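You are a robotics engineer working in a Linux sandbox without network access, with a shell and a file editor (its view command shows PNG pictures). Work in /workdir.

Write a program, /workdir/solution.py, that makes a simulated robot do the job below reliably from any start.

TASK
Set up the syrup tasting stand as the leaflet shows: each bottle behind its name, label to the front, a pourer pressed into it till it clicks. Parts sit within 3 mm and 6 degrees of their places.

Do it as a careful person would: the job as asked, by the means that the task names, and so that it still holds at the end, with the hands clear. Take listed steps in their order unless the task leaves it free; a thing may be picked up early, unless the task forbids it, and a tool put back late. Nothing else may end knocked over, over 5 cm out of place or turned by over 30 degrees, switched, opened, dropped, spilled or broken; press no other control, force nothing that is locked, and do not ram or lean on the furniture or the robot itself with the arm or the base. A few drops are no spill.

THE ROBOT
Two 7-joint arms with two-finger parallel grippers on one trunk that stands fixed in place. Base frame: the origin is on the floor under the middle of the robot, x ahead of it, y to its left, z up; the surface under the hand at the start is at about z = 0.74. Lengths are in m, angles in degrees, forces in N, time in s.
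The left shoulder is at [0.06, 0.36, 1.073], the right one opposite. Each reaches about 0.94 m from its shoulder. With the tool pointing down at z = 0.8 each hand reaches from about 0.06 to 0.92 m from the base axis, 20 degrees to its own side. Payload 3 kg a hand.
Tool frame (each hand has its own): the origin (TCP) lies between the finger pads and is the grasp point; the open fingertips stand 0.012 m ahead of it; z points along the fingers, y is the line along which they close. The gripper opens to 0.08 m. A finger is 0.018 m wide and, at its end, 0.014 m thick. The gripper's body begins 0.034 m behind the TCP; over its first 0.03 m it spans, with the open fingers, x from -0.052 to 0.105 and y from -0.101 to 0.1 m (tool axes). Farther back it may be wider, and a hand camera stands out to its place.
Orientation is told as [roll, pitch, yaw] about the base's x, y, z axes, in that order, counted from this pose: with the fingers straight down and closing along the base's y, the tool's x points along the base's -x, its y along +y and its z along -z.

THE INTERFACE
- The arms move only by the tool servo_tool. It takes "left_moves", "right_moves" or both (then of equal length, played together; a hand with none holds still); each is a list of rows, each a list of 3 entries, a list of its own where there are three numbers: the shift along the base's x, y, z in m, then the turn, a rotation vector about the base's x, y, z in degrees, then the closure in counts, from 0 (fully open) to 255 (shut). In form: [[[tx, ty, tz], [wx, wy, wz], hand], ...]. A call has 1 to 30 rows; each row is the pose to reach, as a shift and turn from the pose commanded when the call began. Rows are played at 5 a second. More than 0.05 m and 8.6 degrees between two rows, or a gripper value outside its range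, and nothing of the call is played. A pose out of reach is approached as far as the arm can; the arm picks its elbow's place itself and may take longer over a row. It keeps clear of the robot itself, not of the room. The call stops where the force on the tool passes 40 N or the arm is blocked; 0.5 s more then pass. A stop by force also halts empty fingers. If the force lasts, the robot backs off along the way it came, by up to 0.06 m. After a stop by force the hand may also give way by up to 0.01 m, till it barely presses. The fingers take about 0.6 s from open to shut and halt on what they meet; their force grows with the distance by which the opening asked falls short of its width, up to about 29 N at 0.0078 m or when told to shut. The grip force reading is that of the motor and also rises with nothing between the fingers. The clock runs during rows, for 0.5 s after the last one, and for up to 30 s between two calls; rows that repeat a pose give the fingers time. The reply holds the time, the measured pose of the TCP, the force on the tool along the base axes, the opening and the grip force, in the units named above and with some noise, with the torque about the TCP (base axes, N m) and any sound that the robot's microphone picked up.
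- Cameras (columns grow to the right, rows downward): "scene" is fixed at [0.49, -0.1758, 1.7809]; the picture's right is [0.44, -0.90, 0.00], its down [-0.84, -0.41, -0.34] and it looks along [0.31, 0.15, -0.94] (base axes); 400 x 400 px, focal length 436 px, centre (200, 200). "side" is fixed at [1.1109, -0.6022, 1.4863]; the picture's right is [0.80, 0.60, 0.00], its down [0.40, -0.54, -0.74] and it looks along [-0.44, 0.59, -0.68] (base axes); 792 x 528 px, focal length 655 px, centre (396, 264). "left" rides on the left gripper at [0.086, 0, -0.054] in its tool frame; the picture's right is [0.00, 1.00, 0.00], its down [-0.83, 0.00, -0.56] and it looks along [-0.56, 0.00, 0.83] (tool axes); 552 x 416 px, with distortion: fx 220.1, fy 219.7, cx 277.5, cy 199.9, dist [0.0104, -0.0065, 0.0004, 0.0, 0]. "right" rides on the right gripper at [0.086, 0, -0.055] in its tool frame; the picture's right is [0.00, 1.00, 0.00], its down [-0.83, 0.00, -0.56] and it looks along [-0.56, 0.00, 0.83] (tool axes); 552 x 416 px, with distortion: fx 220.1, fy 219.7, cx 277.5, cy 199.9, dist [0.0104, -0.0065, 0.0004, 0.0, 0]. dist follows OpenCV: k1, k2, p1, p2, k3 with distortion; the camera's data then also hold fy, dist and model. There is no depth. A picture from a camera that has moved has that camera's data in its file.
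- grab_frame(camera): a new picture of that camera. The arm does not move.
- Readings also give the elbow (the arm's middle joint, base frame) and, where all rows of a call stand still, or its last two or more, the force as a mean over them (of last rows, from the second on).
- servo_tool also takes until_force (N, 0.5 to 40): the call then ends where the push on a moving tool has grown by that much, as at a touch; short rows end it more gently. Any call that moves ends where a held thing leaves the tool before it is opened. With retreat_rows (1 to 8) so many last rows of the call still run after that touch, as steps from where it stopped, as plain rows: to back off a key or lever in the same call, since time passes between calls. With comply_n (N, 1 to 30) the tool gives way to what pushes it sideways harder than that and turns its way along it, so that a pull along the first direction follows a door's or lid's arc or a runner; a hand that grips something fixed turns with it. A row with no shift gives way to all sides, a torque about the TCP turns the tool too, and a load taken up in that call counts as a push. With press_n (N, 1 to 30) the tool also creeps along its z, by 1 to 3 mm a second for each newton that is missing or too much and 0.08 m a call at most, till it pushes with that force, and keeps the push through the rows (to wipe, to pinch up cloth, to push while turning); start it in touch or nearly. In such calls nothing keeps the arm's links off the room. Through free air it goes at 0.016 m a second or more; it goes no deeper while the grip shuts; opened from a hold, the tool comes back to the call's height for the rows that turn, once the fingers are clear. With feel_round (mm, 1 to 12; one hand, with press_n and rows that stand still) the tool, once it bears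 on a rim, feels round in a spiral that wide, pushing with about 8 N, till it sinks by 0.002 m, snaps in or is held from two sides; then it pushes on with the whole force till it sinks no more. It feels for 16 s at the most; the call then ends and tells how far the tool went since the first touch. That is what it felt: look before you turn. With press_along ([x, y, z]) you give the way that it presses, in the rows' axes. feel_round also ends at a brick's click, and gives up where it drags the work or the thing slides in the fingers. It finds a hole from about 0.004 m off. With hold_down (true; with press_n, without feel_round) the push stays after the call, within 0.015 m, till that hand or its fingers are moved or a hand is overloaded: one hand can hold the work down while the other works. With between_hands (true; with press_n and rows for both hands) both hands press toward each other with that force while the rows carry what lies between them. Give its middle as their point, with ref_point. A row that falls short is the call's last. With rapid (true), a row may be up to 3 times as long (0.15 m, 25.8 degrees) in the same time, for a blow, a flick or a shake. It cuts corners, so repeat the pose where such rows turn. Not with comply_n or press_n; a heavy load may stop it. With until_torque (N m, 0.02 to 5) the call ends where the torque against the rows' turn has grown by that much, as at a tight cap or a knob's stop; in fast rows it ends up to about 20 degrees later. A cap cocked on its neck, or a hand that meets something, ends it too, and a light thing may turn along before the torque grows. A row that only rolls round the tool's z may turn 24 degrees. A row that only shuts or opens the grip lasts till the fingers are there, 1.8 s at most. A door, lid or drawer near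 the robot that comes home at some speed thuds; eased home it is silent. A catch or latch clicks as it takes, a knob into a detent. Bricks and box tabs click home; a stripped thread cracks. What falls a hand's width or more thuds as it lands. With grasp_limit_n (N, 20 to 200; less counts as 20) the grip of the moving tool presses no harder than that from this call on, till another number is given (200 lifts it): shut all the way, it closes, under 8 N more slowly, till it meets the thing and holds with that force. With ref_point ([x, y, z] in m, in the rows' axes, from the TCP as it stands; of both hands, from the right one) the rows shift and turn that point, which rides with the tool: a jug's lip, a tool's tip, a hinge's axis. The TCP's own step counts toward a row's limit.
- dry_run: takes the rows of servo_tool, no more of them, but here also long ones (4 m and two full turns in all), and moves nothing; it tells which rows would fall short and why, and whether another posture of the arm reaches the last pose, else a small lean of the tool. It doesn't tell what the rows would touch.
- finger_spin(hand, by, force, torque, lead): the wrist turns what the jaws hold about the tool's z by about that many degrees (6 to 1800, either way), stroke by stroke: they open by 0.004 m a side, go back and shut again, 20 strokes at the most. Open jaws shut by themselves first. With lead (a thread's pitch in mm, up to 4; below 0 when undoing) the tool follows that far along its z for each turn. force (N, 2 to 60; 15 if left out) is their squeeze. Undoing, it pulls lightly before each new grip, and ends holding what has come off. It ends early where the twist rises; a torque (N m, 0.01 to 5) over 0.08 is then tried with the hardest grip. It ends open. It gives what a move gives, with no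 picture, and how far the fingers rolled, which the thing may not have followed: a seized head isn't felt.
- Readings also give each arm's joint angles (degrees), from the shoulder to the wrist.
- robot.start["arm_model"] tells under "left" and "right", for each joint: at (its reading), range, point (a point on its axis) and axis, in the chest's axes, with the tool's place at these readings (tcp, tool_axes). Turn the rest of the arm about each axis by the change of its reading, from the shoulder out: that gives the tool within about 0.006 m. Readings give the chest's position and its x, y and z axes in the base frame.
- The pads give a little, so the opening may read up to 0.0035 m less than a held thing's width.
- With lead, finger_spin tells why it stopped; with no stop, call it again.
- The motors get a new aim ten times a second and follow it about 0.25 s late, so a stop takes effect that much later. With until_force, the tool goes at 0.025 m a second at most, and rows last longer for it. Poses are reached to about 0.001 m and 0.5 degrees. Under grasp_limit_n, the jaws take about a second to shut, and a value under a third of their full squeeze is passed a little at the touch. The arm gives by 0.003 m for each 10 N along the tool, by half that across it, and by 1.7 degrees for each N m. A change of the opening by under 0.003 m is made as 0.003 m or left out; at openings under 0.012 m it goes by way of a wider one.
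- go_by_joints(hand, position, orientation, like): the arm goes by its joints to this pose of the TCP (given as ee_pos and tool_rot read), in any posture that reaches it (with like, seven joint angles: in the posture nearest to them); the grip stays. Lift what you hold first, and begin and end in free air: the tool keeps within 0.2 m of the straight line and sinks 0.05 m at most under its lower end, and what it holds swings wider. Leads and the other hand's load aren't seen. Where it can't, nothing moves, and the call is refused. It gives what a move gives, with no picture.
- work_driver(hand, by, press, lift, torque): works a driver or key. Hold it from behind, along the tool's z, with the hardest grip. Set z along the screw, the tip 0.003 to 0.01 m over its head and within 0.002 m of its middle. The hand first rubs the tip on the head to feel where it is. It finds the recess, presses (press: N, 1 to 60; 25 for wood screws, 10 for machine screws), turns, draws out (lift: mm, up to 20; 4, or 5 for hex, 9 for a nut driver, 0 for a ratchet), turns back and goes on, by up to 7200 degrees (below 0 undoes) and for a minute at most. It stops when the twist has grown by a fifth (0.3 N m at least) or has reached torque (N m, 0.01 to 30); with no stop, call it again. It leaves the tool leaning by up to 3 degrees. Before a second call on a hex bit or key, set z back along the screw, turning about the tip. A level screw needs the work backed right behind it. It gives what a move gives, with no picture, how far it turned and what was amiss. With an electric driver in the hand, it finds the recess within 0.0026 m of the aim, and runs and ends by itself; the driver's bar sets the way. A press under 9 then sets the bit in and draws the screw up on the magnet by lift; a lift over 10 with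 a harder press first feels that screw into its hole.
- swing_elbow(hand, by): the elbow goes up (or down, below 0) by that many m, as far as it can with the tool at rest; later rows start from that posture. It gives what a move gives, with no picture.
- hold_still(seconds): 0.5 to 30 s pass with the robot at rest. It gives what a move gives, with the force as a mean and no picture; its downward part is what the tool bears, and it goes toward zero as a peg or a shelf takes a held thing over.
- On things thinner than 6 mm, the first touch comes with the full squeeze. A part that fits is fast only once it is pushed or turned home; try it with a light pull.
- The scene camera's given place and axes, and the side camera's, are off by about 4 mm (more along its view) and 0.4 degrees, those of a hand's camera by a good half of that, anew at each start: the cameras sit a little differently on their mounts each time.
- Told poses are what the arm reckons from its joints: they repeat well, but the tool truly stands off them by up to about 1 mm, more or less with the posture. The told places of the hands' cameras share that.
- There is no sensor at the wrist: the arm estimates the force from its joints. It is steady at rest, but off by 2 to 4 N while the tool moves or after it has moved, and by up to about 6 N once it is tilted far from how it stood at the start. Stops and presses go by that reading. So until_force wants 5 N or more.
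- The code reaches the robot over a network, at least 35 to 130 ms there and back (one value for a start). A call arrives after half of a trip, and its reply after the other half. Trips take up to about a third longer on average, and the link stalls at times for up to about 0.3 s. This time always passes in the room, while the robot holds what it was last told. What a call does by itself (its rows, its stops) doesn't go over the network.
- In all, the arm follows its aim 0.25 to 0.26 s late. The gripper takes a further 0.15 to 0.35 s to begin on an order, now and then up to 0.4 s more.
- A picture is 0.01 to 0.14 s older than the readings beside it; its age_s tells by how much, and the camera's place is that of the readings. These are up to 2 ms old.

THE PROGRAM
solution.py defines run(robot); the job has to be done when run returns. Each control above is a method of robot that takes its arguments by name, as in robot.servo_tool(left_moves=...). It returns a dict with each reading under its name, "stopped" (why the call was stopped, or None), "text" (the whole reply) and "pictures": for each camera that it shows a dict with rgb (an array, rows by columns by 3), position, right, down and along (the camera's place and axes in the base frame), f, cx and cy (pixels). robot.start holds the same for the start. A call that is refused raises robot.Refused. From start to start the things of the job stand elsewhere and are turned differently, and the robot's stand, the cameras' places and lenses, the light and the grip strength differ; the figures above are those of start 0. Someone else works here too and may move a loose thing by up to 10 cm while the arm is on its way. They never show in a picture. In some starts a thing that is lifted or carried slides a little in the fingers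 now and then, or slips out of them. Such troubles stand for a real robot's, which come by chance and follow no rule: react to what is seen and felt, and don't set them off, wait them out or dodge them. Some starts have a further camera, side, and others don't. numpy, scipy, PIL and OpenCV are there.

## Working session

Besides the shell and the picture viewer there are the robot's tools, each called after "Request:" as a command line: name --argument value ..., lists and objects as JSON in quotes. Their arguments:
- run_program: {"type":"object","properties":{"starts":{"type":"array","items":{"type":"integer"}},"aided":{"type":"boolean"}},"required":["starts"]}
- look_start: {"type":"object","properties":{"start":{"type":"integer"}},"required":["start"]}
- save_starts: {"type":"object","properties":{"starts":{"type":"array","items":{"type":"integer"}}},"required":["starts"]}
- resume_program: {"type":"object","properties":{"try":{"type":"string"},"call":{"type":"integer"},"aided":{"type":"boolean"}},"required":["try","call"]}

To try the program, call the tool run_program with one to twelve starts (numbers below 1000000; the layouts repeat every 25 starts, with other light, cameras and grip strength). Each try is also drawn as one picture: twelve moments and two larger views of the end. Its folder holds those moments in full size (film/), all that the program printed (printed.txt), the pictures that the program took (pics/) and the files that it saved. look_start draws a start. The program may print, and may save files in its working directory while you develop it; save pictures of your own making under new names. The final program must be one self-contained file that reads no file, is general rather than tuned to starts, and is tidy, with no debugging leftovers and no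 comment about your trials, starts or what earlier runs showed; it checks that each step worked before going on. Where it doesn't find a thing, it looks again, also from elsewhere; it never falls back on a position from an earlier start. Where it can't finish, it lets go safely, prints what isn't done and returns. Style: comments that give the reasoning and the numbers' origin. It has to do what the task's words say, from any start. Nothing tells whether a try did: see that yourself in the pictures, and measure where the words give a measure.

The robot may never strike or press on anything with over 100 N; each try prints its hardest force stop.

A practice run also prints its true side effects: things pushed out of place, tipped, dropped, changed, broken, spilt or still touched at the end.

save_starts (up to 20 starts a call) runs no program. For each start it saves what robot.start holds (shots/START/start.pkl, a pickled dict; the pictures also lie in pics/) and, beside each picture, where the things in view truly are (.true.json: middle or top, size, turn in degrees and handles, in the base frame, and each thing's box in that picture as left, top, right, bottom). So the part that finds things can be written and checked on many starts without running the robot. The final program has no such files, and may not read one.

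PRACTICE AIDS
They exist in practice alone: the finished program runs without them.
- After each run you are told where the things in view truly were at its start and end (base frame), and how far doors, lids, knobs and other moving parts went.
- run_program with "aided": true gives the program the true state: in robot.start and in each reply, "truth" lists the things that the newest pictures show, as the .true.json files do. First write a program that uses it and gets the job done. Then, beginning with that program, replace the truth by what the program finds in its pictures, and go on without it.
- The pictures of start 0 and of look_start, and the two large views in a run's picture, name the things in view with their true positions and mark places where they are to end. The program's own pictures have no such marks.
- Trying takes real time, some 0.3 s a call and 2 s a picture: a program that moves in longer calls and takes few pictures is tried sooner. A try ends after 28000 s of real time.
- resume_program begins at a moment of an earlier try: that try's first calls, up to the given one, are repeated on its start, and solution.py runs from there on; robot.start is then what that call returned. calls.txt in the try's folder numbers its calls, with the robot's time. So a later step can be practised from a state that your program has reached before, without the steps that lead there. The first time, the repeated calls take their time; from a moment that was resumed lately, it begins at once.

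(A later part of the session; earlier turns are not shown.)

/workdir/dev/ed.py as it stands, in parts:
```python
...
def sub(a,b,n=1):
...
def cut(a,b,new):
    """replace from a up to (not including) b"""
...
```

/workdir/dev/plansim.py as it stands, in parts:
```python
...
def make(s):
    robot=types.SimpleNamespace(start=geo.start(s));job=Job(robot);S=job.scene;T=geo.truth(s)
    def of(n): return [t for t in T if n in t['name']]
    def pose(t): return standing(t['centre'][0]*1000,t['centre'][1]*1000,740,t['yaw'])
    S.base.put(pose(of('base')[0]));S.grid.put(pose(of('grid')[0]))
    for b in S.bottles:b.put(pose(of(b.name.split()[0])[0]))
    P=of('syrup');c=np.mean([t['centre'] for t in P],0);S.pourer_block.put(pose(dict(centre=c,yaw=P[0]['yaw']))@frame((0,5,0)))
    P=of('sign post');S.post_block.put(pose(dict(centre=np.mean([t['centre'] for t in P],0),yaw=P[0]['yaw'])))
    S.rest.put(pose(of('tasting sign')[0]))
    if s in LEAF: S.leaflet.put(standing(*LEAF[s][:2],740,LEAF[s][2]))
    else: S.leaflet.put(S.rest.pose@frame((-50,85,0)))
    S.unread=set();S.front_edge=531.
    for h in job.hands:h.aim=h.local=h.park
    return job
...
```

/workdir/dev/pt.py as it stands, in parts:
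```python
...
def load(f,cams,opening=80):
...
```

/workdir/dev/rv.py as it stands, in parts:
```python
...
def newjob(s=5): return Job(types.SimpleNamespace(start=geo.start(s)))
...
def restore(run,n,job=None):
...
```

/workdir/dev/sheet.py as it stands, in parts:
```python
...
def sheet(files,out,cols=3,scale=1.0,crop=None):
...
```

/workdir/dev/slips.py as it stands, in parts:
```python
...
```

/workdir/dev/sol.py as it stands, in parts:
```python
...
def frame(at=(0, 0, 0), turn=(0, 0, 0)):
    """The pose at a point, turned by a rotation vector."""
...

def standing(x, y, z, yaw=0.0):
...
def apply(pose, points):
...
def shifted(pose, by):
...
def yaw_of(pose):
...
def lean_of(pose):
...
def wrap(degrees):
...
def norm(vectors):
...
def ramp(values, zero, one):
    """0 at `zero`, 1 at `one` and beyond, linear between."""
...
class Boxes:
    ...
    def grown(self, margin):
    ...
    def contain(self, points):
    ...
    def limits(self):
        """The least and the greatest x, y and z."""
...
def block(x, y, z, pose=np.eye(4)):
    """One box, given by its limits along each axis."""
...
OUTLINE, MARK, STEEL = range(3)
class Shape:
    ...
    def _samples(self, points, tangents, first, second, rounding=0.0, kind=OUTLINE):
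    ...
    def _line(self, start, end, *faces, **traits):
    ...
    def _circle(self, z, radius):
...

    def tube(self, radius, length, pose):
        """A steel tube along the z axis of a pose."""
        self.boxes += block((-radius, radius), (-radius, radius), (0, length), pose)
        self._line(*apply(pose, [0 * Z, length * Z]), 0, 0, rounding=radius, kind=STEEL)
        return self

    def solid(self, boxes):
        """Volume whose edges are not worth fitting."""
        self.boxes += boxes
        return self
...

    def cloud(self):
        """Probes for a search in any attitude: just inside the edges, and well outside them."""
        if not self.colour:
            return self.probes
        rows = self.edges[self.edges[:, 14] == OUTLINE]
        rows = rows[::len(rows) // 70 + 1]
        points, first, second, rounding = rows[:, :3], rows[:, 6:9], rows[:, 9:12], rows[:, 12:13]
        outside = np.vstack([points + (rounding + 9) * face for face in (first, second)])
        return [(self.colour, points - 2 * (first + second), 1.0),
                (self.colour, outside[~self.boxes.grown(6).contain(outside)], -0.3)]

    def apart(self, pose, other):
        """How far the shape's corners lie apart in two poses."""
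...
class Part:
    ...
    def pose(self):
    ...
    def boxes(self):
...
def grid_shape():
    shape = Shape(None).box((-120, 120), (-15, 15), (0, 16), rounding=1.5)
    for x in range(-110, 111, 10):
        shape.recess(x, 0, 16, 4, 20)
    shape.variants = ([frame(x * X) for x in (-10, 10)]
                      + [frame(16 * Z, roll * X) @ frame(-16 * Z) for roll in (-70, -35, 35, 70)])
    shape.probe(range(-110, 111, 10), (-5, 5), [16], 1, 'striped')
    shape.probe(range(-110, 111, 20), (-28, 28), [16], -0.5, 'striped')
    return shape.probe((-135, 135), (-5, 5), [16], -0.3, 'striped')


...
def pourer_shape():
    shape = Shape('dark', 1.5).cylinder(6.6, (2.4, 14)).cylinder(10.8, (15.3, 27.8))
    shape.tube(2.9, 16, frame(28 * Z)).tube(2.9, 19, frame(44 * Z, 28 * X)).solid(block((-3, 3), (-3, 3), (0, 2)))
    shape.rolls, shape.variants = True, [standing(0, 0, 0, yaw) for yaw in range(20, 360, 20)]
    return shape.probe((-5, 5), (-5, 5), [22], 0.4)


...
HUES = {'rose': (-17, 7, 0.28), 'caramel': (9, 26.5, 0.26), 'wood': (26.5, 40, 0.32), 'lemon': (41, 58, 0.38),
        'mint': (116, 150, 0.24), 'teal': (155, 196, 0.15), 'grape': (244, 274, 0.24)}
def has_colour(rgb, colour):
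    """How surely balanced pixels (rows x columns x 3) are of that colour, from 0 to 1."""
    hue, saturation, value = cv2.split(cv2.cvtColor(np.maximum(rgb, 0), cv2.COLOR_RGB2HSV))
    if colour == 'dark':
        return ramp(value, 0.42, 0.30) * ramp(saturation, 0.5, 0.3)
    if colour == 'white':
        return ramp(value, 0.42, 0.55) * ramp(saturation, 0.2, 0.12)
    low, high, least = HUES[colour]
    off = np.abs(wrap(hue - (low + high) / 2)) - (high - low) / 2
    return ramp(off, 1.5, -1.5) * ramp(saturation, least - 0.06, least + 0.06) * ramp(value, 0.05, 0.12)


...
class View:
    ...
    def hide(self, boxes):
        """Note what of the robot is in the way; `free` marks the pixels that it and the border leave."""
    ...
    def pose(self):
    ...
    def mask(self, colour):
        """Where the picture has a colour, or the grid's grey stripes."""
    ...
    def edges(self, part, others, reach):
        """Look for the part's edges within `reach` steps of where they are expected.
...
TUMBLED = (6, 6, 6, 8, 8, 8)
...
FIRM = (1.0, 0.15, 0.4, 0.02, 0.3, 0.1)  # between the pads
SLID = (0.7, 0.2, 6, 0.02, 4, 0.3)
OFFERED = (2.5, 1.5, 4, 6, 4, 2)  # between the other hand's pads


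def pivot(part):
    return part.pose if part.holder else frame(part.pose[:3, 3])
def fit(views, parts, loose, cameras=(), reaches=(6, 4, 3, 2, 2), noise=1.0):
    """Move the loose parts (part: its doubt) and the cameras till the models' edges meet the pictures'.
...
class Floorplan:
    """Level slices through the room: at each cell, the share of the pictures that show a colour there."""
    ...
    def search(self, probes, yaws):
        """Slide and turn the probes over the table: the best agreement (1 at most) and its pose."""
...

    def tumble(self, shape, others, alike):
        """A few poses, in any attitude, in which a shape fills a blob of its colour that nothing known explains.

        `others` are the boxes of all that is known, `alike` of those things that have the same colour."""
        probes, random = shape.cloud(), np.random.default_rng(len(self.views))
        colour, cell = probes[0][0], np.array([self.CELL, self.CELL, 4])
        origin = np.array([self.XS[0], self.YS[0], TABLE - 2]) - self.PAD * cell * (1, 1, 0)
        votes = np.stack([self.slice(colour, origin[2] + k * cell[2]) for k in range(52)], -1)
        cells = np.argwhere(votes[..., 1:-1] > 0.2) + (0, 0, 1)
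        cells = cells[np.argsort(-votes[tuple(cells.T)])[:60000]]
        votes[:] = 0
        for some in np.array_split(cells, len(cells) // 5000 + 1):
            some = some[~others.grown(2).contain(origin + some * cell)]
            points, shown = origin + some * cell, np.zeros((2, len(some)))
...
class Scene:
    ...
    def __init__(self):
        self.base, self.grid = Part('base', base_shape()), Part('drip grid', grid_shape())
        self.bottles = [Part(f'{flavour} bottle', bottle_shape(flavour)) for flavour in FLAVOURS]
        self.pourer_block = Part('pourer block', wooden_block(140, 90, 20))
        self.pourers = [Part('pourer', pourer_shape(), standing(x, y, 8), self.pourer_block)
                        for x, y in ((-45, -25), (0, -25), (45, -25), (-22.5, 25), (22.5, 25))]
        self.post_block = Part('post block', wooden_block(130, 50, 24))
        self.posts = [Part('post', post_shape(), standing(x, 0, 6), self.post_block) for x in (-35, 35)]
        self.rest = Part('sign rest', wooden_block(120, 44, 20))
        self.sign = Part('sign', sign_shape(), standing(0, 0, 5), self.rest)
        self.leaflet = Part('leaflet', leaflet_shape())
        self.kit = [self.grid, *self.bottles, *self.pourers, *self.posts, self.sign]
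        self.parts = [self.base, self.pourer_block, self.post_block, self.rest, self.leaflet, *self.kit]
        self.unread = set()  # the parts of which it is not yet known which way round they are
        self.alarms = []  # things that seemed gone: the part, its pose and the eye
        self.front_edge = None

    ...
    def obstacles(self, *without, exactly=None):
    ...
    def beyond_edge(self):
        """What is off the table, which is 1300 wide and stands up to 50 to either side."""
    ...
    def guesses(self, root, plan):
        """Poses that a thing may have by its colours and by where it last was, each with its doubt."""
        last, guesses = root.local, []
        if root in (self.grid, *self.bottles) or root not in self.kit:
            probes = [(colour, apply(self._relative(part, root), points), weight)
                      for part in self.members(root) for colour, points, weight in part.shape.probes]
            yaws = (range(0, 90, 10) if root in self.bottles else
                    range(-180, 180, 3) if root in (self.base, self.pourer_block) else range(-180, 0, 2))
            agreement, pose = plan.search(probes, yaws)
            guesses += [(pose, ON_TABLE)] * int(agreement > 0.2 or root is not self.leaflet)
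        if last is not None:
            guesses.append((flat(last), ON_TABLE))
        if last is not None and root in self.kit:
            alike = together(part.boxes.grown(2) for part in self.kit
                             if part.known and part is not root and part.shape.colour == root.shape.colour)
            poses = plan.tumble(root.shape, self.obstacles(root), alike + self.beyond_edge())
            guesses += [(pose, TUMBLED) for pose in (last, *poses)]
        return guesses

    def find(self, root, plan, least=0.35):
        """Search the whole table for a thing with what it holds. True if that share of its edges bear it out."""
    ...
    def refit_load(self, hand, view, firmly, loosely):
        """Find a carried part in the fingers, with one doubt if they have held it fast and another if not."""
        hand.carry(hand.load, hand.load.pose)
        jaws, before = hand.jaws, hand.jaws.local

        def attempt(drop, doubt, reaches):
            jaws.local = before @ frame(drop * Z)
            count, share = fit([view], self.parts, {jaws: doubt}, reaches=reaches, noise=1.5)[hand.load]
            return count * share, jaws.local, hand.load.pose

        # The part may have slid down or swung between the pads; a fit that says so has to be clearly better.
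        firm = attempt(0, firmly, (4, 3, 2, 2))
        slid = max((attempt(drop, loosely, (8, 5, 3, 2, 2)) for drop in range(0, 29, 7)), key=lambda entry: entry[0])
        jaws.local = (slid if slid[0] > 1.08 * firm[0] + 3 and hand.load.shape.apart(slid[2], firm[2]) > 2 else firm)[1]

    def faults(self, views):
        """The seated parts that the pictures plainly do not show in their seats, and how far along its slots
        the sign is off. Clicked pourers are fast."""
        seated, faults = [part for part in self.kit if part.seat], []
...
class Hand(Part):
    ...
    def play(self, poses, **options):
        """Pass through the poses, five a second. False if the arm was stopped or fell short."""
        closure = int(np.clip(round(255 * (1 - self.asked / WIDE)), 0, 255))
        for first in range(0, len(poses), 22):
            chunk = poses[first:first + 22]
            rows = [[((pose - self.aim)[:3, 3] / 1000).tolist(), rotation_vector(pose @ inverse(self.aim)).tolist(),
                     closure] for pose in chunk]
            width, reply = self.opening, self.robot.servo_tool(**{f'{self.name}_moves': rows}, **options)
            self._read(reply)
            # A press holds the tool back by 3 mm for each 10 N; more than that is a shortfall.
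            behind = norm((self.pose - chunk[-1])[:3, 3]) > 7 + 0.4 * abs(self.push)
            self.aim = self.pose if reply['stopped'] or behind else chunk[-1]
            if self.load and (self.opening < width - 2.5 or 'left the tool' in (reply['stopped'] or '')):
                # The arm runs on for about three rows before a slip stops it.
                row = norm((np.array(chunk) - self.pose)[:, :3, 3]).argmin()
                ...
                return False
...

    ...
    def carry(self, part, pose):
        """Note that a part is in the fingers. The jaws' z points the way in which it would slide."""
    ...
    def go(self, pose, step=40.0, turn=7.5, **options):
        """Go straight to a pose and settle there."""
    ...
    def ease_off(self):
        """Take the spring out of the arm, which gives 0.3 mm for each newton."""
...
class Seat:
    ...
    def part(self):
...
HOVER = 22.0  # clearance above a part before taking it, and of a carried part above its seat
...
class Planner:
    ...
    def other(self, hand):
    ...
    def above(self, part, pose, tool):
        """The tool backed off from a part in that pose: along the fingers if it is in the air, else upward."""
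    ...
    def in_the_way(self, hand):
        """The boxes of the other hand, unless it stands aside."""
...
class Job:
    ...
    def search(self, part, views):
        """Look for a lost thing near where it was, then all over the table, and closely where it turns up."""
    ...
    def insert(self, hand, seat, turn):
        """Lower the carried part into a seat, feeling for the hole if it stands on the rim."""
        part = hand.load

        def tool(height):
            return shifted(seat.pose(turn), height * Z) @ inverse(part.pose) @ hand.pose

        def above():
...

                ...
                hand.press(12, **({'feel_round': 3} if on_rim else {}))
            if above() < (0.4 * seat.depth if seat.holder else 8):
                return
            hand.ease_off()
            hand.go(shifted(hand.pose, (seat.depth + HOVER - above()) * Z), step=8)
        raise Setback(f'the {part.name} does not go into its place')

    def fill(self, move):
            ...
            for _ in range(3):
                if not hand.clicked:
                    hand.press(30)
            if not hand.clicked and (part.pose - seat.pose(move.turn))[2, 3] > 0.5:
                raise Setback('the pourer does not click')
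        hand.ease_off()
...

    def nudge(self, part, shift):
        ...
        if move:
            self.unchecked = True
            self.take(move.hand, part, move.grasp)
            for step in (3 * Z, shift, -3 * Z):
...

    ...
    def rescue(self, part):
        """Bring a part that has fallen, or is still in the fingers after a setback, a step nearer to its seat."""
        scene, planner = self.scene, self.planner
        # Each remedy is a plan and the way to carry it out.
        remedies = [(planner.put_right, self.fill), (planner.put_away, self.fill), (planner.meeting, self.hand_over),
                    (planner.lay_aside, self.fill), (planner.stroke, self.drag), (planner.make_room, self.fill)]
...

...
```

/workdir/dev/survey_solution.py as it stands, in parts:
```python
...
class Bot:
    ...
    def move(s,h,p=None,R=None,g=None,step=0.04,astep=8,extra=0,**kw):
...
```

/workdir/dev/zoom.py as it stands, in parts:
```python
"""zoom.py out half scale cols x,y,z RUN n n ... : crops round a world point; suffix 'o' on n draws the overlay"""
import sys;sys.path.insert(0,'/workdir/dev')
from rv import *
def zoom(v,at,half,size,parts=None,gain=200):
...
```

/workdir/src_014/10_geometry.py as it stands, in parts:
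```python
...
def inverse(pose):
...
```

```bash
cd /workdir && cat > /tmp/w.py <<'E'
import re,glob,collections
# changes of the opening from call to call while a thin part is carried
D=collections.defaultdict(list)
for f in sorted(glob.glob('/workdir/runs/02[01]_*/log.txt')+glob.glob('/workdir/runs/019_*/log.txt')):
    last={};part=None
    for l in open(f):
        m=re.search(r'take (left|right) (\w+)',l)
        if m: part=m[2]
        m=re.search(r'> servo ([lr]) (\d+)r.* w([\d.]+) q',l)
        if m:
            w=float(m[3]);p=last.get(m[1])
            if p and 2<p<8 and 2<w<8 and p-w>0.25: D[part].append((round(p-w,1),f.split('/')[-2],l[1:5].strip()))
            last[m[1]]=w
for k,v in D.items(): print(k,len(v),sorted(v,reverse=True)[:14])
E
python3 /tmp/w.py
```

```text
pourer 3 [(1.2, '021_start75', '358'), (0.9, '021_start83', '408'), (0.3, '021_start83', '420')]
```

```bash
cd /workdir && cp -r src src_021 && cat dev/ed.py | head -20 && cat > /tmp/e.py <<'E'
import sys;sys.path.insert(0,'/workdir/dev')
from ed import *
sub('''        self._line(*apply(pose, [0 * Z, length * Z]), 0, 0, rounding=radius, kind=STEEL)
        return self
''','''        self._line(*apply(pose, [0 * Z, length * Z]), 0, 0, rounding=radius, kind=STEEL)
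        if mouth:
            points, tangents, out = self._circle(length, radius)
            self._samples(apply(pose, points), *(way @ pose[:3, :3].T for way in (tangents, Z, out)), kind=STEEL)
        return self
''')
sub('''    def tube(self, radius, length, pose):
        """A steel tube along the z axis of a pose."""''','''    def tube(self, radius, length, pose, mouth=False):
        """A steel tube along the z axis of a pose, which may end in a mouth."""''')
sub('''    shape.tube(2.9, 16, frame(28 * Z)).tube(2.9, 19, frame(44 * Z, 28 * X)).solid(block((-3, 3), (-3, 3), (0, 2)))
''','''    shape.tube(2.9, 16, frame(28 * Z)).tube(2.9, 19, frame(44 * Z, 28 * X), mouth=True)
    shape.solid(block((-3, 3), (-3, 3), (0, 2)))
''')
E
python3 /tmp/e.py && python3 - <<'E'
import cv2,numpy as np,sys
sys.path.insert(0,'dev')
from zoom import *
rows=pickle.load(open('/tmp/prow.pkl','rb'))
ims=[]
for run,n in [('020_start73',92),('021_start85',81)]+[r[:2] for r in rows[5:260:45]]:
    j,v=restore(run,n);v.all=j.scene.parts;h=v.hand
    if not h.load: continue
    h.carry(h.load,h.load.pose);j.scene.refit_load(h,v,FIRM,SLID)
    ims.append(zoom(v,apply(h.pose,[0,0,-5]),22,380,[h.load]))
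sheet(ims,'v/a.png',4,1)
E
```

```text
import glob
def sub(a,b,n=1):
    hits=[f for f in sorted(glob.glob('/workdir/src/*.py')) if a in open(f).read()]
    assert len(hits)==1,(len(hits),a)
    s=open(hits[0]).read();assert n==0 or s.count(a)==n,(s.count(a),a);open(hits[0],'w').write(s.replace(a,b))
def cut(a,b,new):
    """replace from a up to (not including) b"""
    hits=[f for f in sorted(glob.glob('/workdir/src/*.py')) if a in open(f).read()]
    assert len(hits)==1,(len(hits),a)
    s=open(hits[0]).read();assert s.count(a)==1,a;i=s.index(a);j=s.index(b,i+1) if b else len(s);open(hits[0],'w').write(s[:i]+new+s[j:])
```

View /workdir/v/a.png

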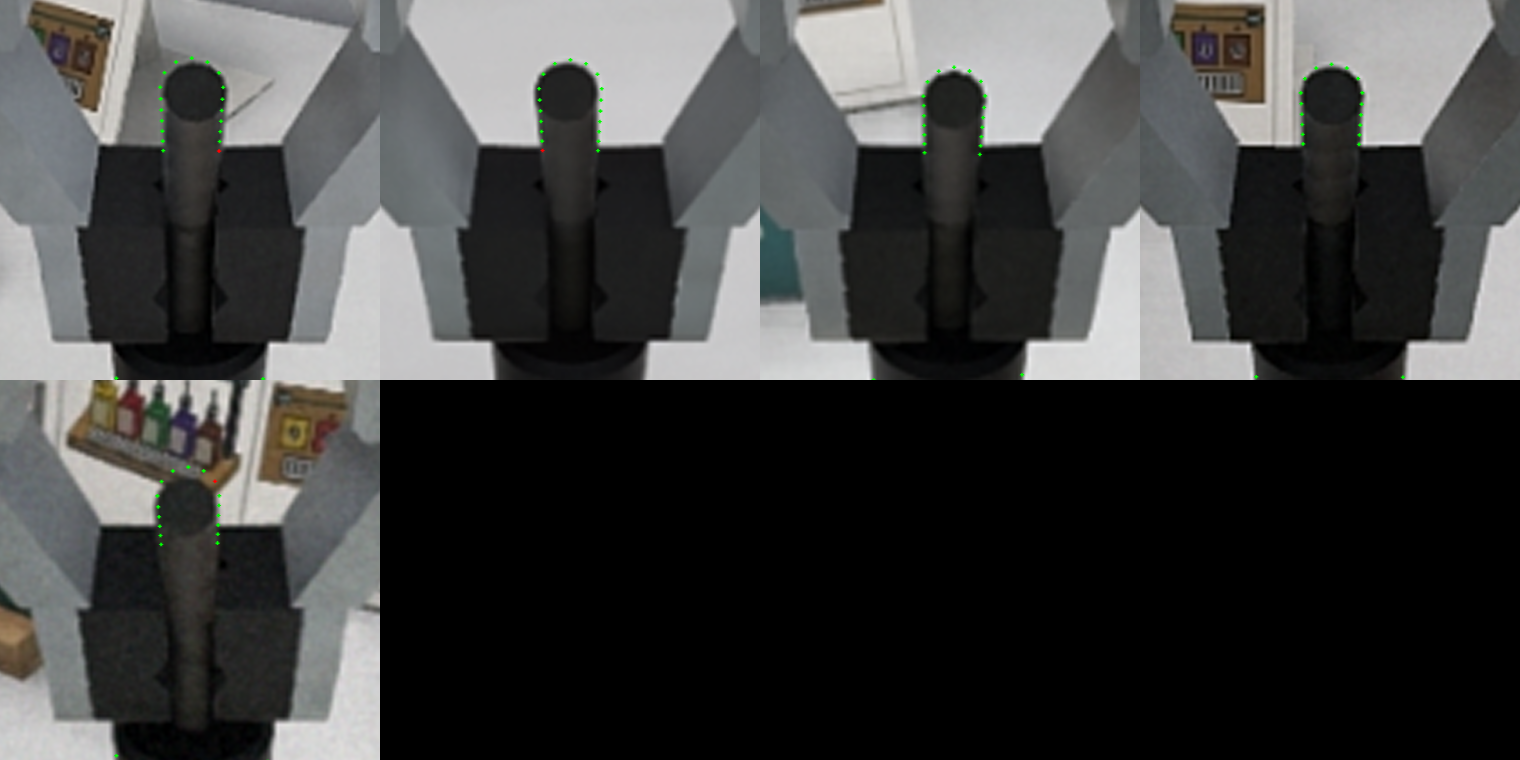

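```bash
cd /workdir && cat > /tmp/py.py <<'E'
import sys,re,glob;sys.path.insert(0,'/workdir/dev')
from zoom import *
rows=pickle.load(open('/tmp/prow.pkl','rb'));out=[];job=None
for run,n,home in rows:
    job,v=restore(run,n);h=v.hand
    if not h.load or h.load.name!='pourer': continue
    p=h.load;mid=apply(p.pose,[0,0,31]);T=min([t for t in v.truth if 'syrup' in t['name']],key=lambda t:norm(1000*np.array(t['centre'])-mid),default=None)
    if T is None or norm(1000*np.array(T['centre'])-mid)>40: continue
    e0=wrap(yaw_of(p.pose)-T['yaw']);res=[];txt=''
    for D,noise in (((0.7,0.3,1,3,3,20),1.5),((0.7,0.3,1,4,3,30),1.0),((0.7,0.5,1,5,4,40),1.0)):
        job,v=restore(run,n,job);h=v.hand;p=h.load;h.carry(p,p.pose)
        job.scene.refit_load(h,v,FIRM,SLID);h.carry(p,p.pose)
        r0=fit([v],job.scene.parts,{h.jaws:(.01,)*6},reaches=(2,),noise=1.5)[p]
        r=fit([v],job.scene.parts,{h.jaws:D},reaches=(8,5,3,2,2),noise=noise)[p]
        e=wrap(yaw_of(p.pose)-T['yaw']);res+=[e,lean_of(p.pose)];txt+=f' | {e:5.1f} l{lean_of(p.pose):.0f} s{r[1]:.2f}'
    out.append((e0,*res))
    if abs(e0)>2.5 or max(map(abs,res[::2]))>3.5 or h.opening<5.5: print(run,n,f'w{h.opening:.1f} e0 {e0:5.1f} t{T.get("tilt")} s{r0[1]:.2f}',txt)
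out=np.array(out);ok=np.abs(out[:,0])<=2.5;print(ok.sum(),out[ok].std(0),out[ok].mean(0),np.abs(out[ok]).max(0))
E
python3 /tmp/py.py
```

```text
020_start63 91 w6.1 e0  18.7 t3 s0.41  |   8.4 l2 s1.00 |   7.4 l2 s0.97 |   6.9 l2 s0.97
020_start65 66 w5.9 e0   6.9 t1 s0.47  |   0.7 l1 s0.59 |   0.4 l1 s0.62 |   0.5 l2 s0.64
020_start69 51 w6.2 e0  37.0 t4 s0.27  |  15.5 l2 s0.98 |  12.7 l3 s1.00 |  11.0 l3 s1.00
020_start69 65 w5.9 e0  18.5 t2 s0.51  |   7.5 l2 s0.79 |   5.6 l2 s0.90 |   4.6 l2 s0.85
020_start72 67 w20.8 e0   0.4 t0 s0.95  |   1.7 l0 s0.95 |   4.1 l1 s0.92 |  13.3 l2 s0.93
020_start73 92 w6.1 e0  -2.8 t0 s0.98  |  -0.6 l1 s1.00 |  -0.5 l1 s1.00 |  -0.3 l1 s1.00
021_start75 75 w4.8 e0  -0.4 t3 s0.27  |  -2.5 l3 s0.95 |  -3.6 l3 s0.97 |  -5.7 l3 s0.97
021_start75 76 w4.8 e0   0.3 t3 s0.36  |  -1.8 l4 s0.74 |  -2.5 l4 s0.78 |  -2.5 l4 s0.78
021_start75 77 w4.8 e0  -0.7 t6 s0.47  |  -2.0 l3 s0.61 |  -2.9 l3 s0.60 |  -2.7 l3 s0.60
021_start76 53 w22.2 e0 -15.8 t59 s0.50  |  -0.7 l61 s0.22 |  -8.9 l60 s0.54 |  -7.7 l62 s0.57
021_start76 65 w6.0 e0   5.9 t3 s0.68  |   2.3 l1 s0.74 |   2.0 l2 s0.83 |   1.5 l2 s0.83
021_start76 82 w6.0 e0  -9.2 t2 s0.91  |  -3.5 l1 s1.00 |  -2.8 l1 s1.00 |  -2.2 l2 s1.00
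021_start78 87 w6.1 e0   8.6 t2 s0.83  |   3.2 l1 s0.95 |   2.4 l1 s0.97 |   1.5 l1 s0.97
021_start79 53 w5.9 e0 -16.6 t2 s0.59  |  -3.8 l2 s1.00 |  -2.5 l2 s1.00 |  -2.4 l2 s1.00
021_start80 42 w5.9 e0   7.4 t1 s0.73  |   1.9 l1 s0.85 |   1.6 l1 s0.83 |   1.5 l1 s0.83
021_start82 85 w6.1 e0   3.8 t1 s0.97  |   1.8 l1 s1.00 |   1.5 l1 s1.00 |   1.3 l1 s1.00
021_start83 85 w5.0 e0   0.1 t2 s0.30  |  -3.1 l2 s0.98 |  -6.5 l2 s0.97 |  -6.6 l2 s0.97
021_start83 86 w5.0 e0   0.1 t2 s0.51  |  -0.6 l5 s0.77 |  -1.5 l4 s0.97 |  -1.6 l4 s0.97
021_start83 96 w5.9 e0   4.1 t1 s0.90  |   3.1 l1 s1.00 |   2.9 l1 s1.00 |   2.6 l1 s0.98
021_start84 109 w5.9 e0  19.9 t4 s0.42  |  14.7 l2 s0.87 |  13.9 l2 s0.89 |  13.7 l2 s0.89
021_start85 65 w6.0 e0   3.7 t0 s1.00  |   2.0 l0 s1.00 |   1.8 l0 s1.00 |   1.4 l0 s1.00
021_start85 81 w6.0 e0   4.8 t0 s0.98  |   2.1 l0 s0.98 |   1.8 l0 s0.98 |   1.6 l0 s0.98
88 [0.37 0.7  0.71 1.1  0.67 1.79 0.67] [-0.01  0.06  0.87  0.01  0.92  0.07  0.95] [ 0.93  3.13  4.78  6.53  4.29 13.25  4.28]
```

```bash
cd /workdir && cat > /tmp/py2.py <<'E'
import sys,re,glob;sys.path.insert(0,'/workdir/dev')
from zoom import *
ims=[]
for run in sorted(glob.glob('/workdir/runs/02[01]_start*')):
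    run=run.split('/')[-1];cur=None
    for l in open(f'/workdir/runs/{run}/log.txt'):
        if 'hand_over' in l: cur=[] if 'pourer' in l else None
        m=re.search(r'look #(\d+) ',l)
        if m and cur is not None:
            n=int(m[1]);job,v=restore(run,n);o=job.planner.other(v.hand)
            if o.load:
                p=o.load;S=job.scene;v.hide(v.blind+job.planner.in_the_way(v.hand)) if 0 else None
                S.refit_load(o,v,OFFERED,OFFERED);was=p.pose;out=[];st=(o.jaws.local,p.local)
                for guess in (0,-30,30):
                    o.jaws.local,p.local=st;p.local=p.local@standing(0,0,0,guess)
                    r=fit([v],S.parts,{o.jaws:(0.7,0.4,1,5,4,2),p:(1e-3,)*5+(30,)},reaches=(8,5,3,2,2))[p]
                    out.append(f'{yaw_of(inverse(was)@p.pose):6.1f} n{r[0]} s{r[1]:.2f}')
                    if not guess: v.all=S.parts;ims.append(zoom(v,apply(p.pose,[0,0,30]),40,300,[p]))
                cur.append(out)
            elif v.hand.load and cur:
                p=v.hand.load;mid=apply(p.pose,[0,0,31]);T=min([t for t in v.truth if 'syrup' in t['name']],key=lambda t:norm(1000*np.array(t['centre'])-mid))
                print(run,n,'needed',round(-wrap(yaw_of(p.pose)-T['yaw']),1),cur);cur=None
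sheet(ims[:15],'/workdir/v/a.png',5,1)
E
python3 /tmp/py2.py
```

```text
020_start63 91 needed -18.7 [[' -23.9 n74 s0.65', ' -26.8 n73 s0.67', '  21.3 n75 s0.61']]
020_start65 66 needed -6.9 [['  -7.1 n99 s0.61', '  -8.4 n97 s0.59', '  40.6 n97 s0.46']]
020_start69 65 needed -18.5 [[' -17.2 n90 s0.64', ' -18.6 n89 s0.63', ' -15.4 n91 s0.65']]
020_start72 62 needed -0.5 [['   3.2 n80 s0.60', '  -5.3 n77 s0.62', '   3.7 n78 s0.60']]
021_start76 53 needed 15.8 [['  11.3 n83 s0.33', ' -25.8 n79 s0.25', '  15.8 n83 s0.30']]
021_start76 65 needed -5.9 [['   2.4 n91 s0.59', '  -3.9 n89 s0.55', '   4.8 n90 s0.59']]
021_start76 82 needed 9.2 [['  12.7 n96 s0.62', '   9.1 n97 s0.61', '  14.5 n97 s0.62']]
021_start78 87 needed -8.6 [[' -14.1 n104 s0.63', ' -19.8 n107 s0.62', ' -13.1 n104 s0.62']]
021_start83 96 needed -4.1 [['  -2.3 n90 s0.72', ' -55.7 n85 s0.59', '  46.1 n85 s0.58']]
021_start84 109 needed -19.9 [[' -19.2 n89 s0.61', ' -20.9 n89 s0.60', ' -17.2 n89 s0.62']]
```

View /workdir/v/a.png

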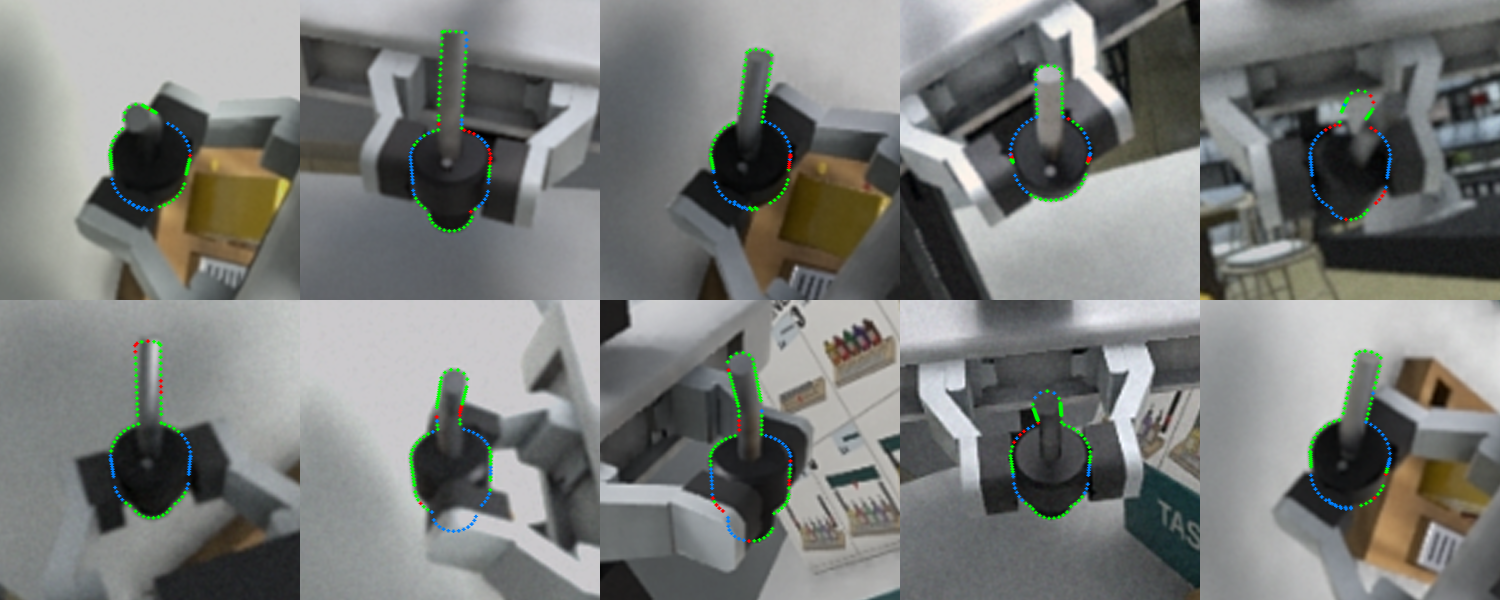

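```bash
cd /workdir && cat > dev/tries.py <<'E'
"""tries.py PREFIX... : how many descents each insertion took"""
import re,glob,sys,collections
C=collections.defaultdict(collections.Counter);odd=[]
for f in sorted(sum((glob.glob(f'/workdir/runs/{p}*/log.txt') for p in sys.argv[1:]),[])):
    cur=None;part=None
    for l in open(f):
        if m:=re.search(r'\] +fill \w+ (.*?) G',l): part=m[1].split()[-1]
        if m:=re.search(r'\] +insert \w+ (.*) \d+$',l): cur=[part,'free' if 'free spot' in l else 'home' if 'holder' in l else 'seat',0,0,l[1:5]];prev=False
        elif cur and '> servo' in l:
            slow='until_force' in l
            cur[2]+=slow and not prev;prev=slow;cur[3]+='feel_round' in l
        elif cur and (' release ' in l or '] ' in l and re.search(r'\] +! ',l)):
            if 'slip' not in l and 'slid' not in l:
                C[cur[0],cur[1]][f"{cur[2]}{'f'*min(cur[3],1)}{'!'*('! ' in l)}"]+=1
                if cur[2]>1: odd.append((f.split('/')[-2],cur[4].strip(),cur[0],cur[2]))
            cur=None
for k,v in sorted(C.items()): print(k,dict(v))
print(odd)
E
python3 dev/tries.py 019 020 021
```

```text
('bottle', 'free') {'1': 42}
('bottle', 'seat') {'1': 130, '1f': 32, '6f!': 1}
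('grid', 'free') {'1': 5}
('grid', 'seat') {'1': 29, '1f': 6}
('post', 'free') {'1': 6}
('post', 'home') {'1': 1}
('post', 'seat') {'1': 40, '0!': 1, '6!': 5}
('pourer', 'free') {'1': 7}
('pourer', 'seat') {'1': 131, '1f': 5}
('sign', 'seat') {'1': 16}
[('020_start62', '172', 'bottle', 6), ('021_start84', '604', 'post', 6), ('021_start84', '668', 'post', 6), ('021_start84', '729', 'post', 6), ('021_start84', '792', 'post', 6), ('021_start84', '857', 'post', 6)]
```

```bash
cd /workdir && cat > /tmp/e.py <<'E'
import sys;sys.path.insert(0,'/workdir/dev')
from ed import *
sub('''OFFERED = (2.5, 1.5, 4, 6, 4, 2)  # between the other hand's pads
''','''OFFERED = (2.5, 1.5, 4, 6, 4, 2)  # between the other hand's pads
ASKEW = (0.7, 0.4, 1, 5, 4, 2)
SPUN = (1e-3, 1e-3, 1e-3, 1e-3, 1e-3, 25)
''')
sub('''        self.alarms = []''','''        self.upset = set()  # the parts that have fallen or slid at some time
        self.alarms = []''')
sub('''        jaws.local = (slid if slid[0] > 1.08 * firm[0] + 3 and hand.load.shape.apart(slid[2], firm[2]) > 2 else firm)[1]
''','''        jaws.local = (slid if slid[0] > 1.08 * firm[0] + 3 and hand.load.shape.apart(slid[2], firm[2]) > 2 else firm)[1]
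        if hand.load in self.upset and hand.load.shape.rolls:
            # The pads do not square up a round part.
            fit([view], self.parts, {jaws: ASKEW, hand.load: SPUN}, reaches=(8, 5, 3, 2, 2))
''')
sub('''        self.unchecked = True
        for plan, act in sorted''','''        self.unchecked = True
        for plan, act in sorted''')
sub('''        scene, planner = self.scene, self.planner
        # Each remedy is a plan''','''        scene, planner = self.scene, self.planner
        scene.upset.add(part)
        # Each remedy is a plan''')
sub('''            if self.load and (self.opening < width - 2.5 or 'left the tool' in (reply['stopped'] or '')):
''','''            # Round a part that stays where it is, the opening changes by a twentieth at most.
            if self.load and (self.opening < 0.9 * width - 0.1 or 'left the tool' in (reply['stopped'] or '')):
''')
sub('''        part = hand.load

        def tool(height):
            return shifted(seat.pose(turn), height * Z) @ inverse(part.pose) @ hand.pose
''','''        part, aside, offsets = hand.load, np.zeros(3), itertools.cycle((1.5, -1.5, 3, -3, 0))

        def tool(height):
            return shifted(seat.pose(turn), aside + height * Z) @ inverse(part.pose) @ hand.pose
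''')
sub('''            if above() < (0.4 * seat.depth if seat.holder else 8):
                return
            hand.ease_off()
            hand.go(shifted(hand.pose, (seat.depth + HOVER - above()) * Z), step=8)
''','''            if hand.clicked or above() < (0.4 * seat.depth if seat.holder else 8):
                return
            hand.ease_off()
            hand.go(shifted(hand.pose, (seat.depth + HOVER - above()) * Z), step=8)
            # The pads fix the part along their line of closing, so a miss lies mainly across that line.
            aside = next(offsets) * np.cross(Z, hand.pose[:3, 1]) + self.planner.random.normal(0, (0.4, 0.4, 0))
''')
sub('''            if not hand.clicked and (part.pose - seat.pose(move.turn))[2, 3] > 0.5:
''','''            if not hand.clicked:
''')
E
python3 /tmp/e.py && cat > /tmp/w.py <<'E'
import re,glob,collections
D=collections.defaultdict(list)
for f in sorted(glob.glob('/workdir/runs/02[01]_*/log.txt')+glob.glob('/workdir/runs/019_*/log.txt')):
    last={};part=None
    for l in open(f):
        m=re.search(r'take (left|right) (.*?) G',l)
        if m: part=m[2].split()[-1]
        m=re.search(r'> servo ([lr]) (\d+)r.* w([\d.]+) q',l)
        if m:
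            w=float(m[3]);p=last.get(m[1])
            if p and int(m[2])>1 and w>1.5 and p<64 and p-w>0.04*p+0.1: D[part].append((p,w,f.split('/')[-2][-9:],l[1:5].strip()))
            last[m[1]]=w
for k,v in D.items(): print(k,len(v),v[:14])
E
python3 /tmp/w.py
```

```text
bottle 10 [(38.5, 29.0, '9_start52', '170'), (29.0, 20.8, '9_start52', '173'), (38.6, 29.0, '9_start55', '121'), (29.0, 20.8, '9_start55', '124'), (38.8, 28.9, '9_start58', '198'), (28.9, 20.5, '9_start58', '201'), (38.2, 28.5, '9_start61', '63'), (38.1, 28.1, '0_start64', '117'), (28.1, 20.8, '0_start64', '119'), (38.4, 20.4, '1_start78', '262')]
base 5 [(15.6, 14.8, '9_start58', '109'), (15.6, 14.8, '9_start58', '114'), (15.8, 15.0, '0_start72', '121'), (15.9, 15.0, '1_start75', '91'), (15.8, 14.9, '1_start83', '100')]
pourer 2 [(6.0, 4.8, '1_start75', '358'), (5.9, 5.0, '1_start83', '408')]
```

```bash
cd /workdir && python3 dev/slips.py 2>/dev/null | head -5; grep -l "DROP drip\|drip grid slipped" runs/0{14,15,19,20,21}*/log.txt | cut -d/ -f2 | tr '\n' ' '; cat > /tmp/g.py <<'E'
import sys,re,glob;sys.path.insert(0,'/workdir/dev')
from zoom import *
import sol
old=sol.has_colour
def hc(rgb,c):
    if c=='steel':
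        h,s,v=cv2.split(cv2.cvtColor(np.maximum(rgb,0),cv2.COLOR_RGB2HSV));return ramp(v,.85,.72)*ramp(v,.25,.35)*ramp(s,.22,.14)
    return old(rgb,c)
sol.has_colour=hc
ims=[]
for n in (16,17,18,19):
    j,v=restore('021_start81',n);ims.append(np.clip(v.rgb[...,::-1]*200,0,255).astype(np.uint8)[::-1,::-1].copy());ims.append(cv2.cvtColor((v.mask('steel')*255).astype(np.uint8),cv2.COLOR_GRAY2BGR)[::-1,::-1].copy())
sheet(ims,'v/a.png',4,.7)
E
python3 /tmp/g.py
```

```text
014_start37 015_start31 019_start51 019_start54 019_start56 020_start62 020_start63 020_start66 020_start67 020_start71 021_start74 021_start81 021_start82 021_start84 021_start85 
```

View /workdir/v/a.png

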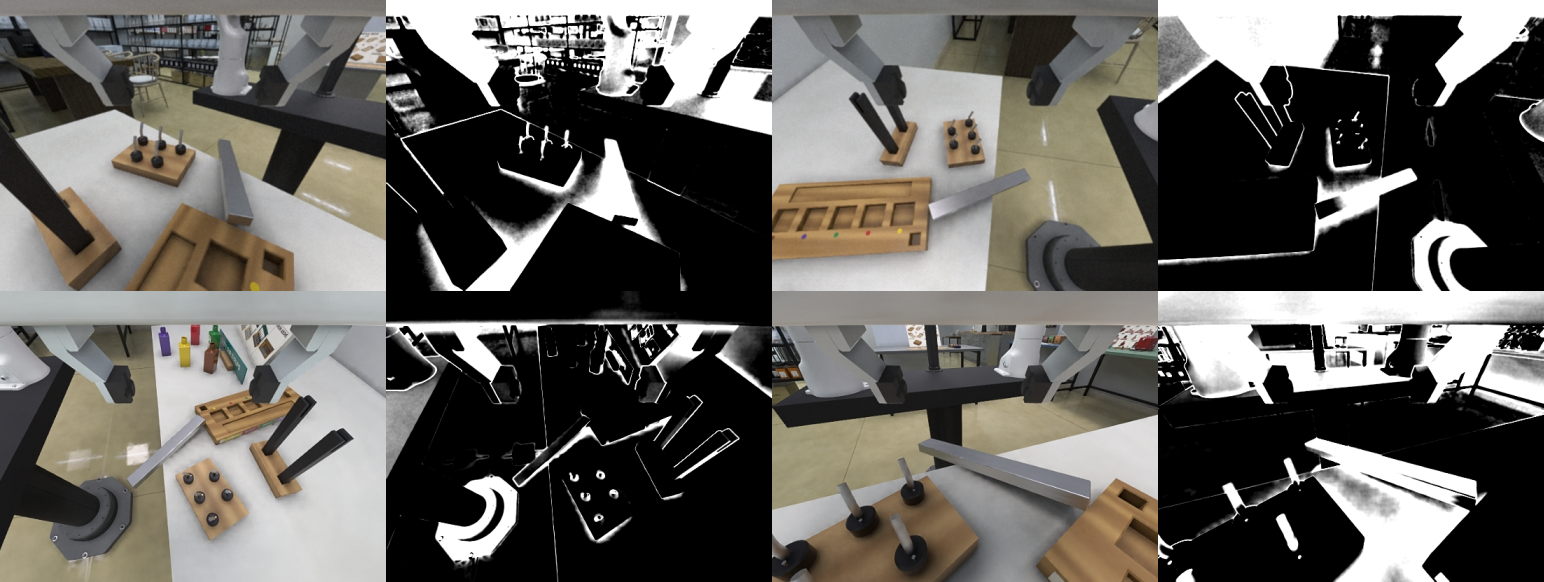

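```bash
cd /workdir && cat > /tmp/e.py <<'E'
import sys;sys.path.insert(0,'/workdir/dev')
from ed import *
cut('''    def cloud(self):''','''        rows = self.edges[self.edges[:, 14] == OUTLINE]''','''    def cloud(self, colour):
        """Probes for a search in any attitude: just inside the edges, and well outside them."""
''')
sub('''        return [(self.colour, points - 2 * (first + second), 1.0),
                (self.colour, outside[~self.boxes.grown(6).contain(outside)], -0.3)]''','''        return [(colour, points - 2 * (first + second), 1.0),
                (colour, outside[~self.boxes.grown(6).contain(outside)], -0.3)]''')
sub('''    def tumble(self, shape, others, alike):
        """A few poses, in any attitude, in which a shape fills a blob of its colour that nothing known explains.
''','''    def tumble(self, probes, others, alike):
        """A few poses, in any attitude, in which probes fill a blob of their colour that nothing known explains.
''')
sub('''        probes, random = shape.cloud(), np.random.default_rng(len(self.views))
''','''        random = np.random.default_rng(len(self.views))
''')
sub('''            poses = plan.tumble(root.shape, self.obstacles(root), alike + self.beyond_edge())
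            guesses += [(pose, TUMBLED) for pose in (last, *poses)]
''','''            # The grid shows either its stripes or its bare underside.
            clouds = [root.shape.cloud(root.shape.colour or 'steel')] + [root.shape.probes] * (root is self.grid)
            guesses += [(last, TUMBLED)] + [(pose, TUMBLED) for probes in clouds for pose in
                                            plan.tumble(probes, self.obstacles(root), alike + self.beyond_edge())]
''')
sub('''    low, high, least = HUES[colour]
''','''    if colour == 'steel':
        return ramp(value, 0.85, 0.72) * ramp(value, 0.25, 0.35) * ramp(saturation, 0.22, 0.14)
    low, high, least = HUES[colour]
''')
E
python3 /tmp/e.py; cat > dev/refind.py <<'E'
"""refind.py KEY RUN... : replay every logged search for a part after a slip, with the views of that time"""
import sys,re,glob;sys.path.insert(0,'/workdir/dev')
from zoom import *
key=sys.argv[1];TK={'grid':'drip grid','pourer':'syrup','post':'sign post','sign':'tasting sign'}.get(key,'taster')
for run in sys.argv[2:]:
    ns=None
    for l in open(f'/workdir/runs/{run}/log.txt'):
        if re.search(rf'! the .*{key} slipped',l) and ns is None: ns=[]
        if ns is not None and (m:=re.search(r'look #(\d+) ',l)): ns.append(int(m[1]))
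        if ns and re.search(rf'\] +find .*{key} ',l):
            job=newjob();V=[restore(run,n,job)[1] for n in ns];S=job.scene
            p=[q for q in S.kit if q.lost and q.name.endswith(key)]
            if p:
                p=p[0];t0=time.time();ok=S.find(p,Floorplan(V));dt=time.time()-t0;p.lost=False;mid=p.boxes.limits().mean(0)
                T=min([t for v in V for t in v.truth if TK in t['name']],key=lambda t:norm(1000*np.array(t['centre'])-mid),default=None)
                r=fit(V,S.parts,{p:(.01,)*6},reaches=(2,))[p]
                print(run,ns,ok,'E',None if T is None else (mid-1000*np.array(T['centre'])).round(),f'l{lean_of(p.pose):.0f}',T and T.get('tilt'),r[0],round(r[1],2),f'{dt:.0f}s',flush=True)
            ns=None
E
python3 dev/refind.py grid 021_start81 021_start74 021_start82 021_start84 021_start85 020_start62 020_start63 020_start66 020_start67 020_start71 019_start51 019_start54 019_start56
```

```text
021_start81 [16, 17, 18, 19] True E [  2.  -3. -11.] l113 168 814 0.46 16s
021_start74 [15, 16, 17, 18] True E [ 1. -0.  0.] l0 0 2425 0.9 15s
021_start82 [15, 16, 17] True E [-1.  0.  0.] l0 0 1896 0.87 12s
021_start84 [18, 19, 20] True E [-0.  0.  0.] l0 0 1893 0.84 12s
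021_start85 [14, 15, 16] True E [-2. -1.  0.] l0 0 1896 0.95 13s
020_start62 [19, 20, 21] True E [ 0. -0.  0.] l0 0 1882 0.87 13s
020_start63 [13, 14, 15] True E [-0. -0.  0.] l0 0 1896 0.91 12s
020_start66 [13, 14, 15] True E [-0.  0.  0.] l0 0 1785 0.96 12s
020_start67 [14, 15, 16] True E [0. 0. 0.] l0 0 1840 0.91 13s
020_start71 [14, 15, 16] True E [ 0.  1. -0.] l1 0 1630 0.99 13s
019_start51 [18, 19, 20] True E [ 0. -1.  0.] l0 0 1896 0.8 13s
019_start54 [14, 15, 16] True E [0. 0. 0.] l0 0 1867 0.93 13s
019_start56 [37, 38, 39] True E [0. 2. 0.] l0 0 1896 0.89 13s
019_start56 [42, 43, 44] True E [0. 1. 0.] l0 0 1896 0.88 13s
```

```bash
cd /workdir && cat > /tmp/e.py <<'E'
import sys;sys.path.insert(0,'/workdir/dev')
from ed import *
sub('''    shape.variants = ([frame(x * X) for x in (-10, 10)]
                      + [frame(16 * Z, roll * X) @ frame(-16 * Z) for roll in (-70, -35, 35, 70)])
''','''    shape.variants = ([frame(x * X) for x in (-10, 10)]
                      + [frame(z * Z, roll * X) @ frame(-z * Z) for z in (0, 16) for roll in (-70, -35, 35, 70)])
''')
E
python3 /tmp/e.py; python3 dev/refind.py grid 021_start81 021_start74 020_start71; sed -n 1,60p dev/fallsim.py | cut -c1-220
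```

```text
021_start81 [16, 17, 18, 19] True E [-1.  1.  1.] l169 168 868 0.9 17s
021_start74 [15, 16, 17, 18] True E [ 1. -0.  0.] l0 0 2425 0.9 16s
020_start71 [14, 15, 16] True E [ 0.  1. -0.] l1 0 1630 0.99 14s
"""fallsim.py kind trials start..."""
import sys;sys.path.insert(0,'/workdir/dev')
from plansim import *
import plansim,io
kind,N=sys.argv[1],int(sys.argv[2])
for s in map(int,sys.argv[3:]):
    rng=np.random.default_rng(s);k=dict(grid=0,bottle=rng.integers(1,6),pourer=rng.integers(6,11),post=rng.integers(11,13),sign=13)[kind]
    with contextlib.redirect_stdout(io.StringIO()):
        job=sim(s,until=lambda j:sum(b.seat is not None for b in j.scene.kit)>=k)
    S,P=job.scene,job.planner;m=P.next_move(P.open_seats())
    if not m: continue
    for trial in range(N):
        with P.imagining():
            b=m.part;a,z=b.pose[:2,3],m.seat.pose()[:2,3]
            for _ in range(2000):
                xy=a+(z-a)*np.clip(rng.uniform(-1.3,1.2),0,1)+rng.normal(0,45,2)
                under=[q for q in S.parts if 'wood'==q.shape.colour and q.boxes.grown(-4).contain(np.array([[*xy,750]]))[0]]
                turn=frame(turn=-90*X)@standing(0,0,0,rng.uniform(0,360) if kind=='pourer' else 0) if kind!='grid' else frame(turn=rng.choice([90,180])*X)
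                rest=b.shape.lying(turn) if kind!='pourer' else frame((0,-25,10.8))@turn
                pose=standing(*xy,under[0].boxes.limits()[1,2] if under else TABLE,rng.uniform(0,360))@rest
                if b.shape.boxes.at(pose).gap(S.obstacles(b,exactly=under[0] if under else None))>0.2 and xy[0]>545:break
            b.put(pose);print(f'  {under[0].name if under else "table"}({xy[0]:.0f},{xy[1]:.0f},{yaw_of(pose):.0f}) gap {b.boxes.gap(S.obstacles(b,exactly=under[0] if under else None)):.0f}',end=' ')
            if kind=='post': S.unread={b};TRUE.update(acc=np.eye(4),frame=b.shape.telltale.twins[rng.integers(4)][:3,:3])
            for h in job.hands:h.aim=h.local=h.park;h.load=None
            sim(s,job,until=lambda j:b.seat or b.stands)
            S.unread=set()
```

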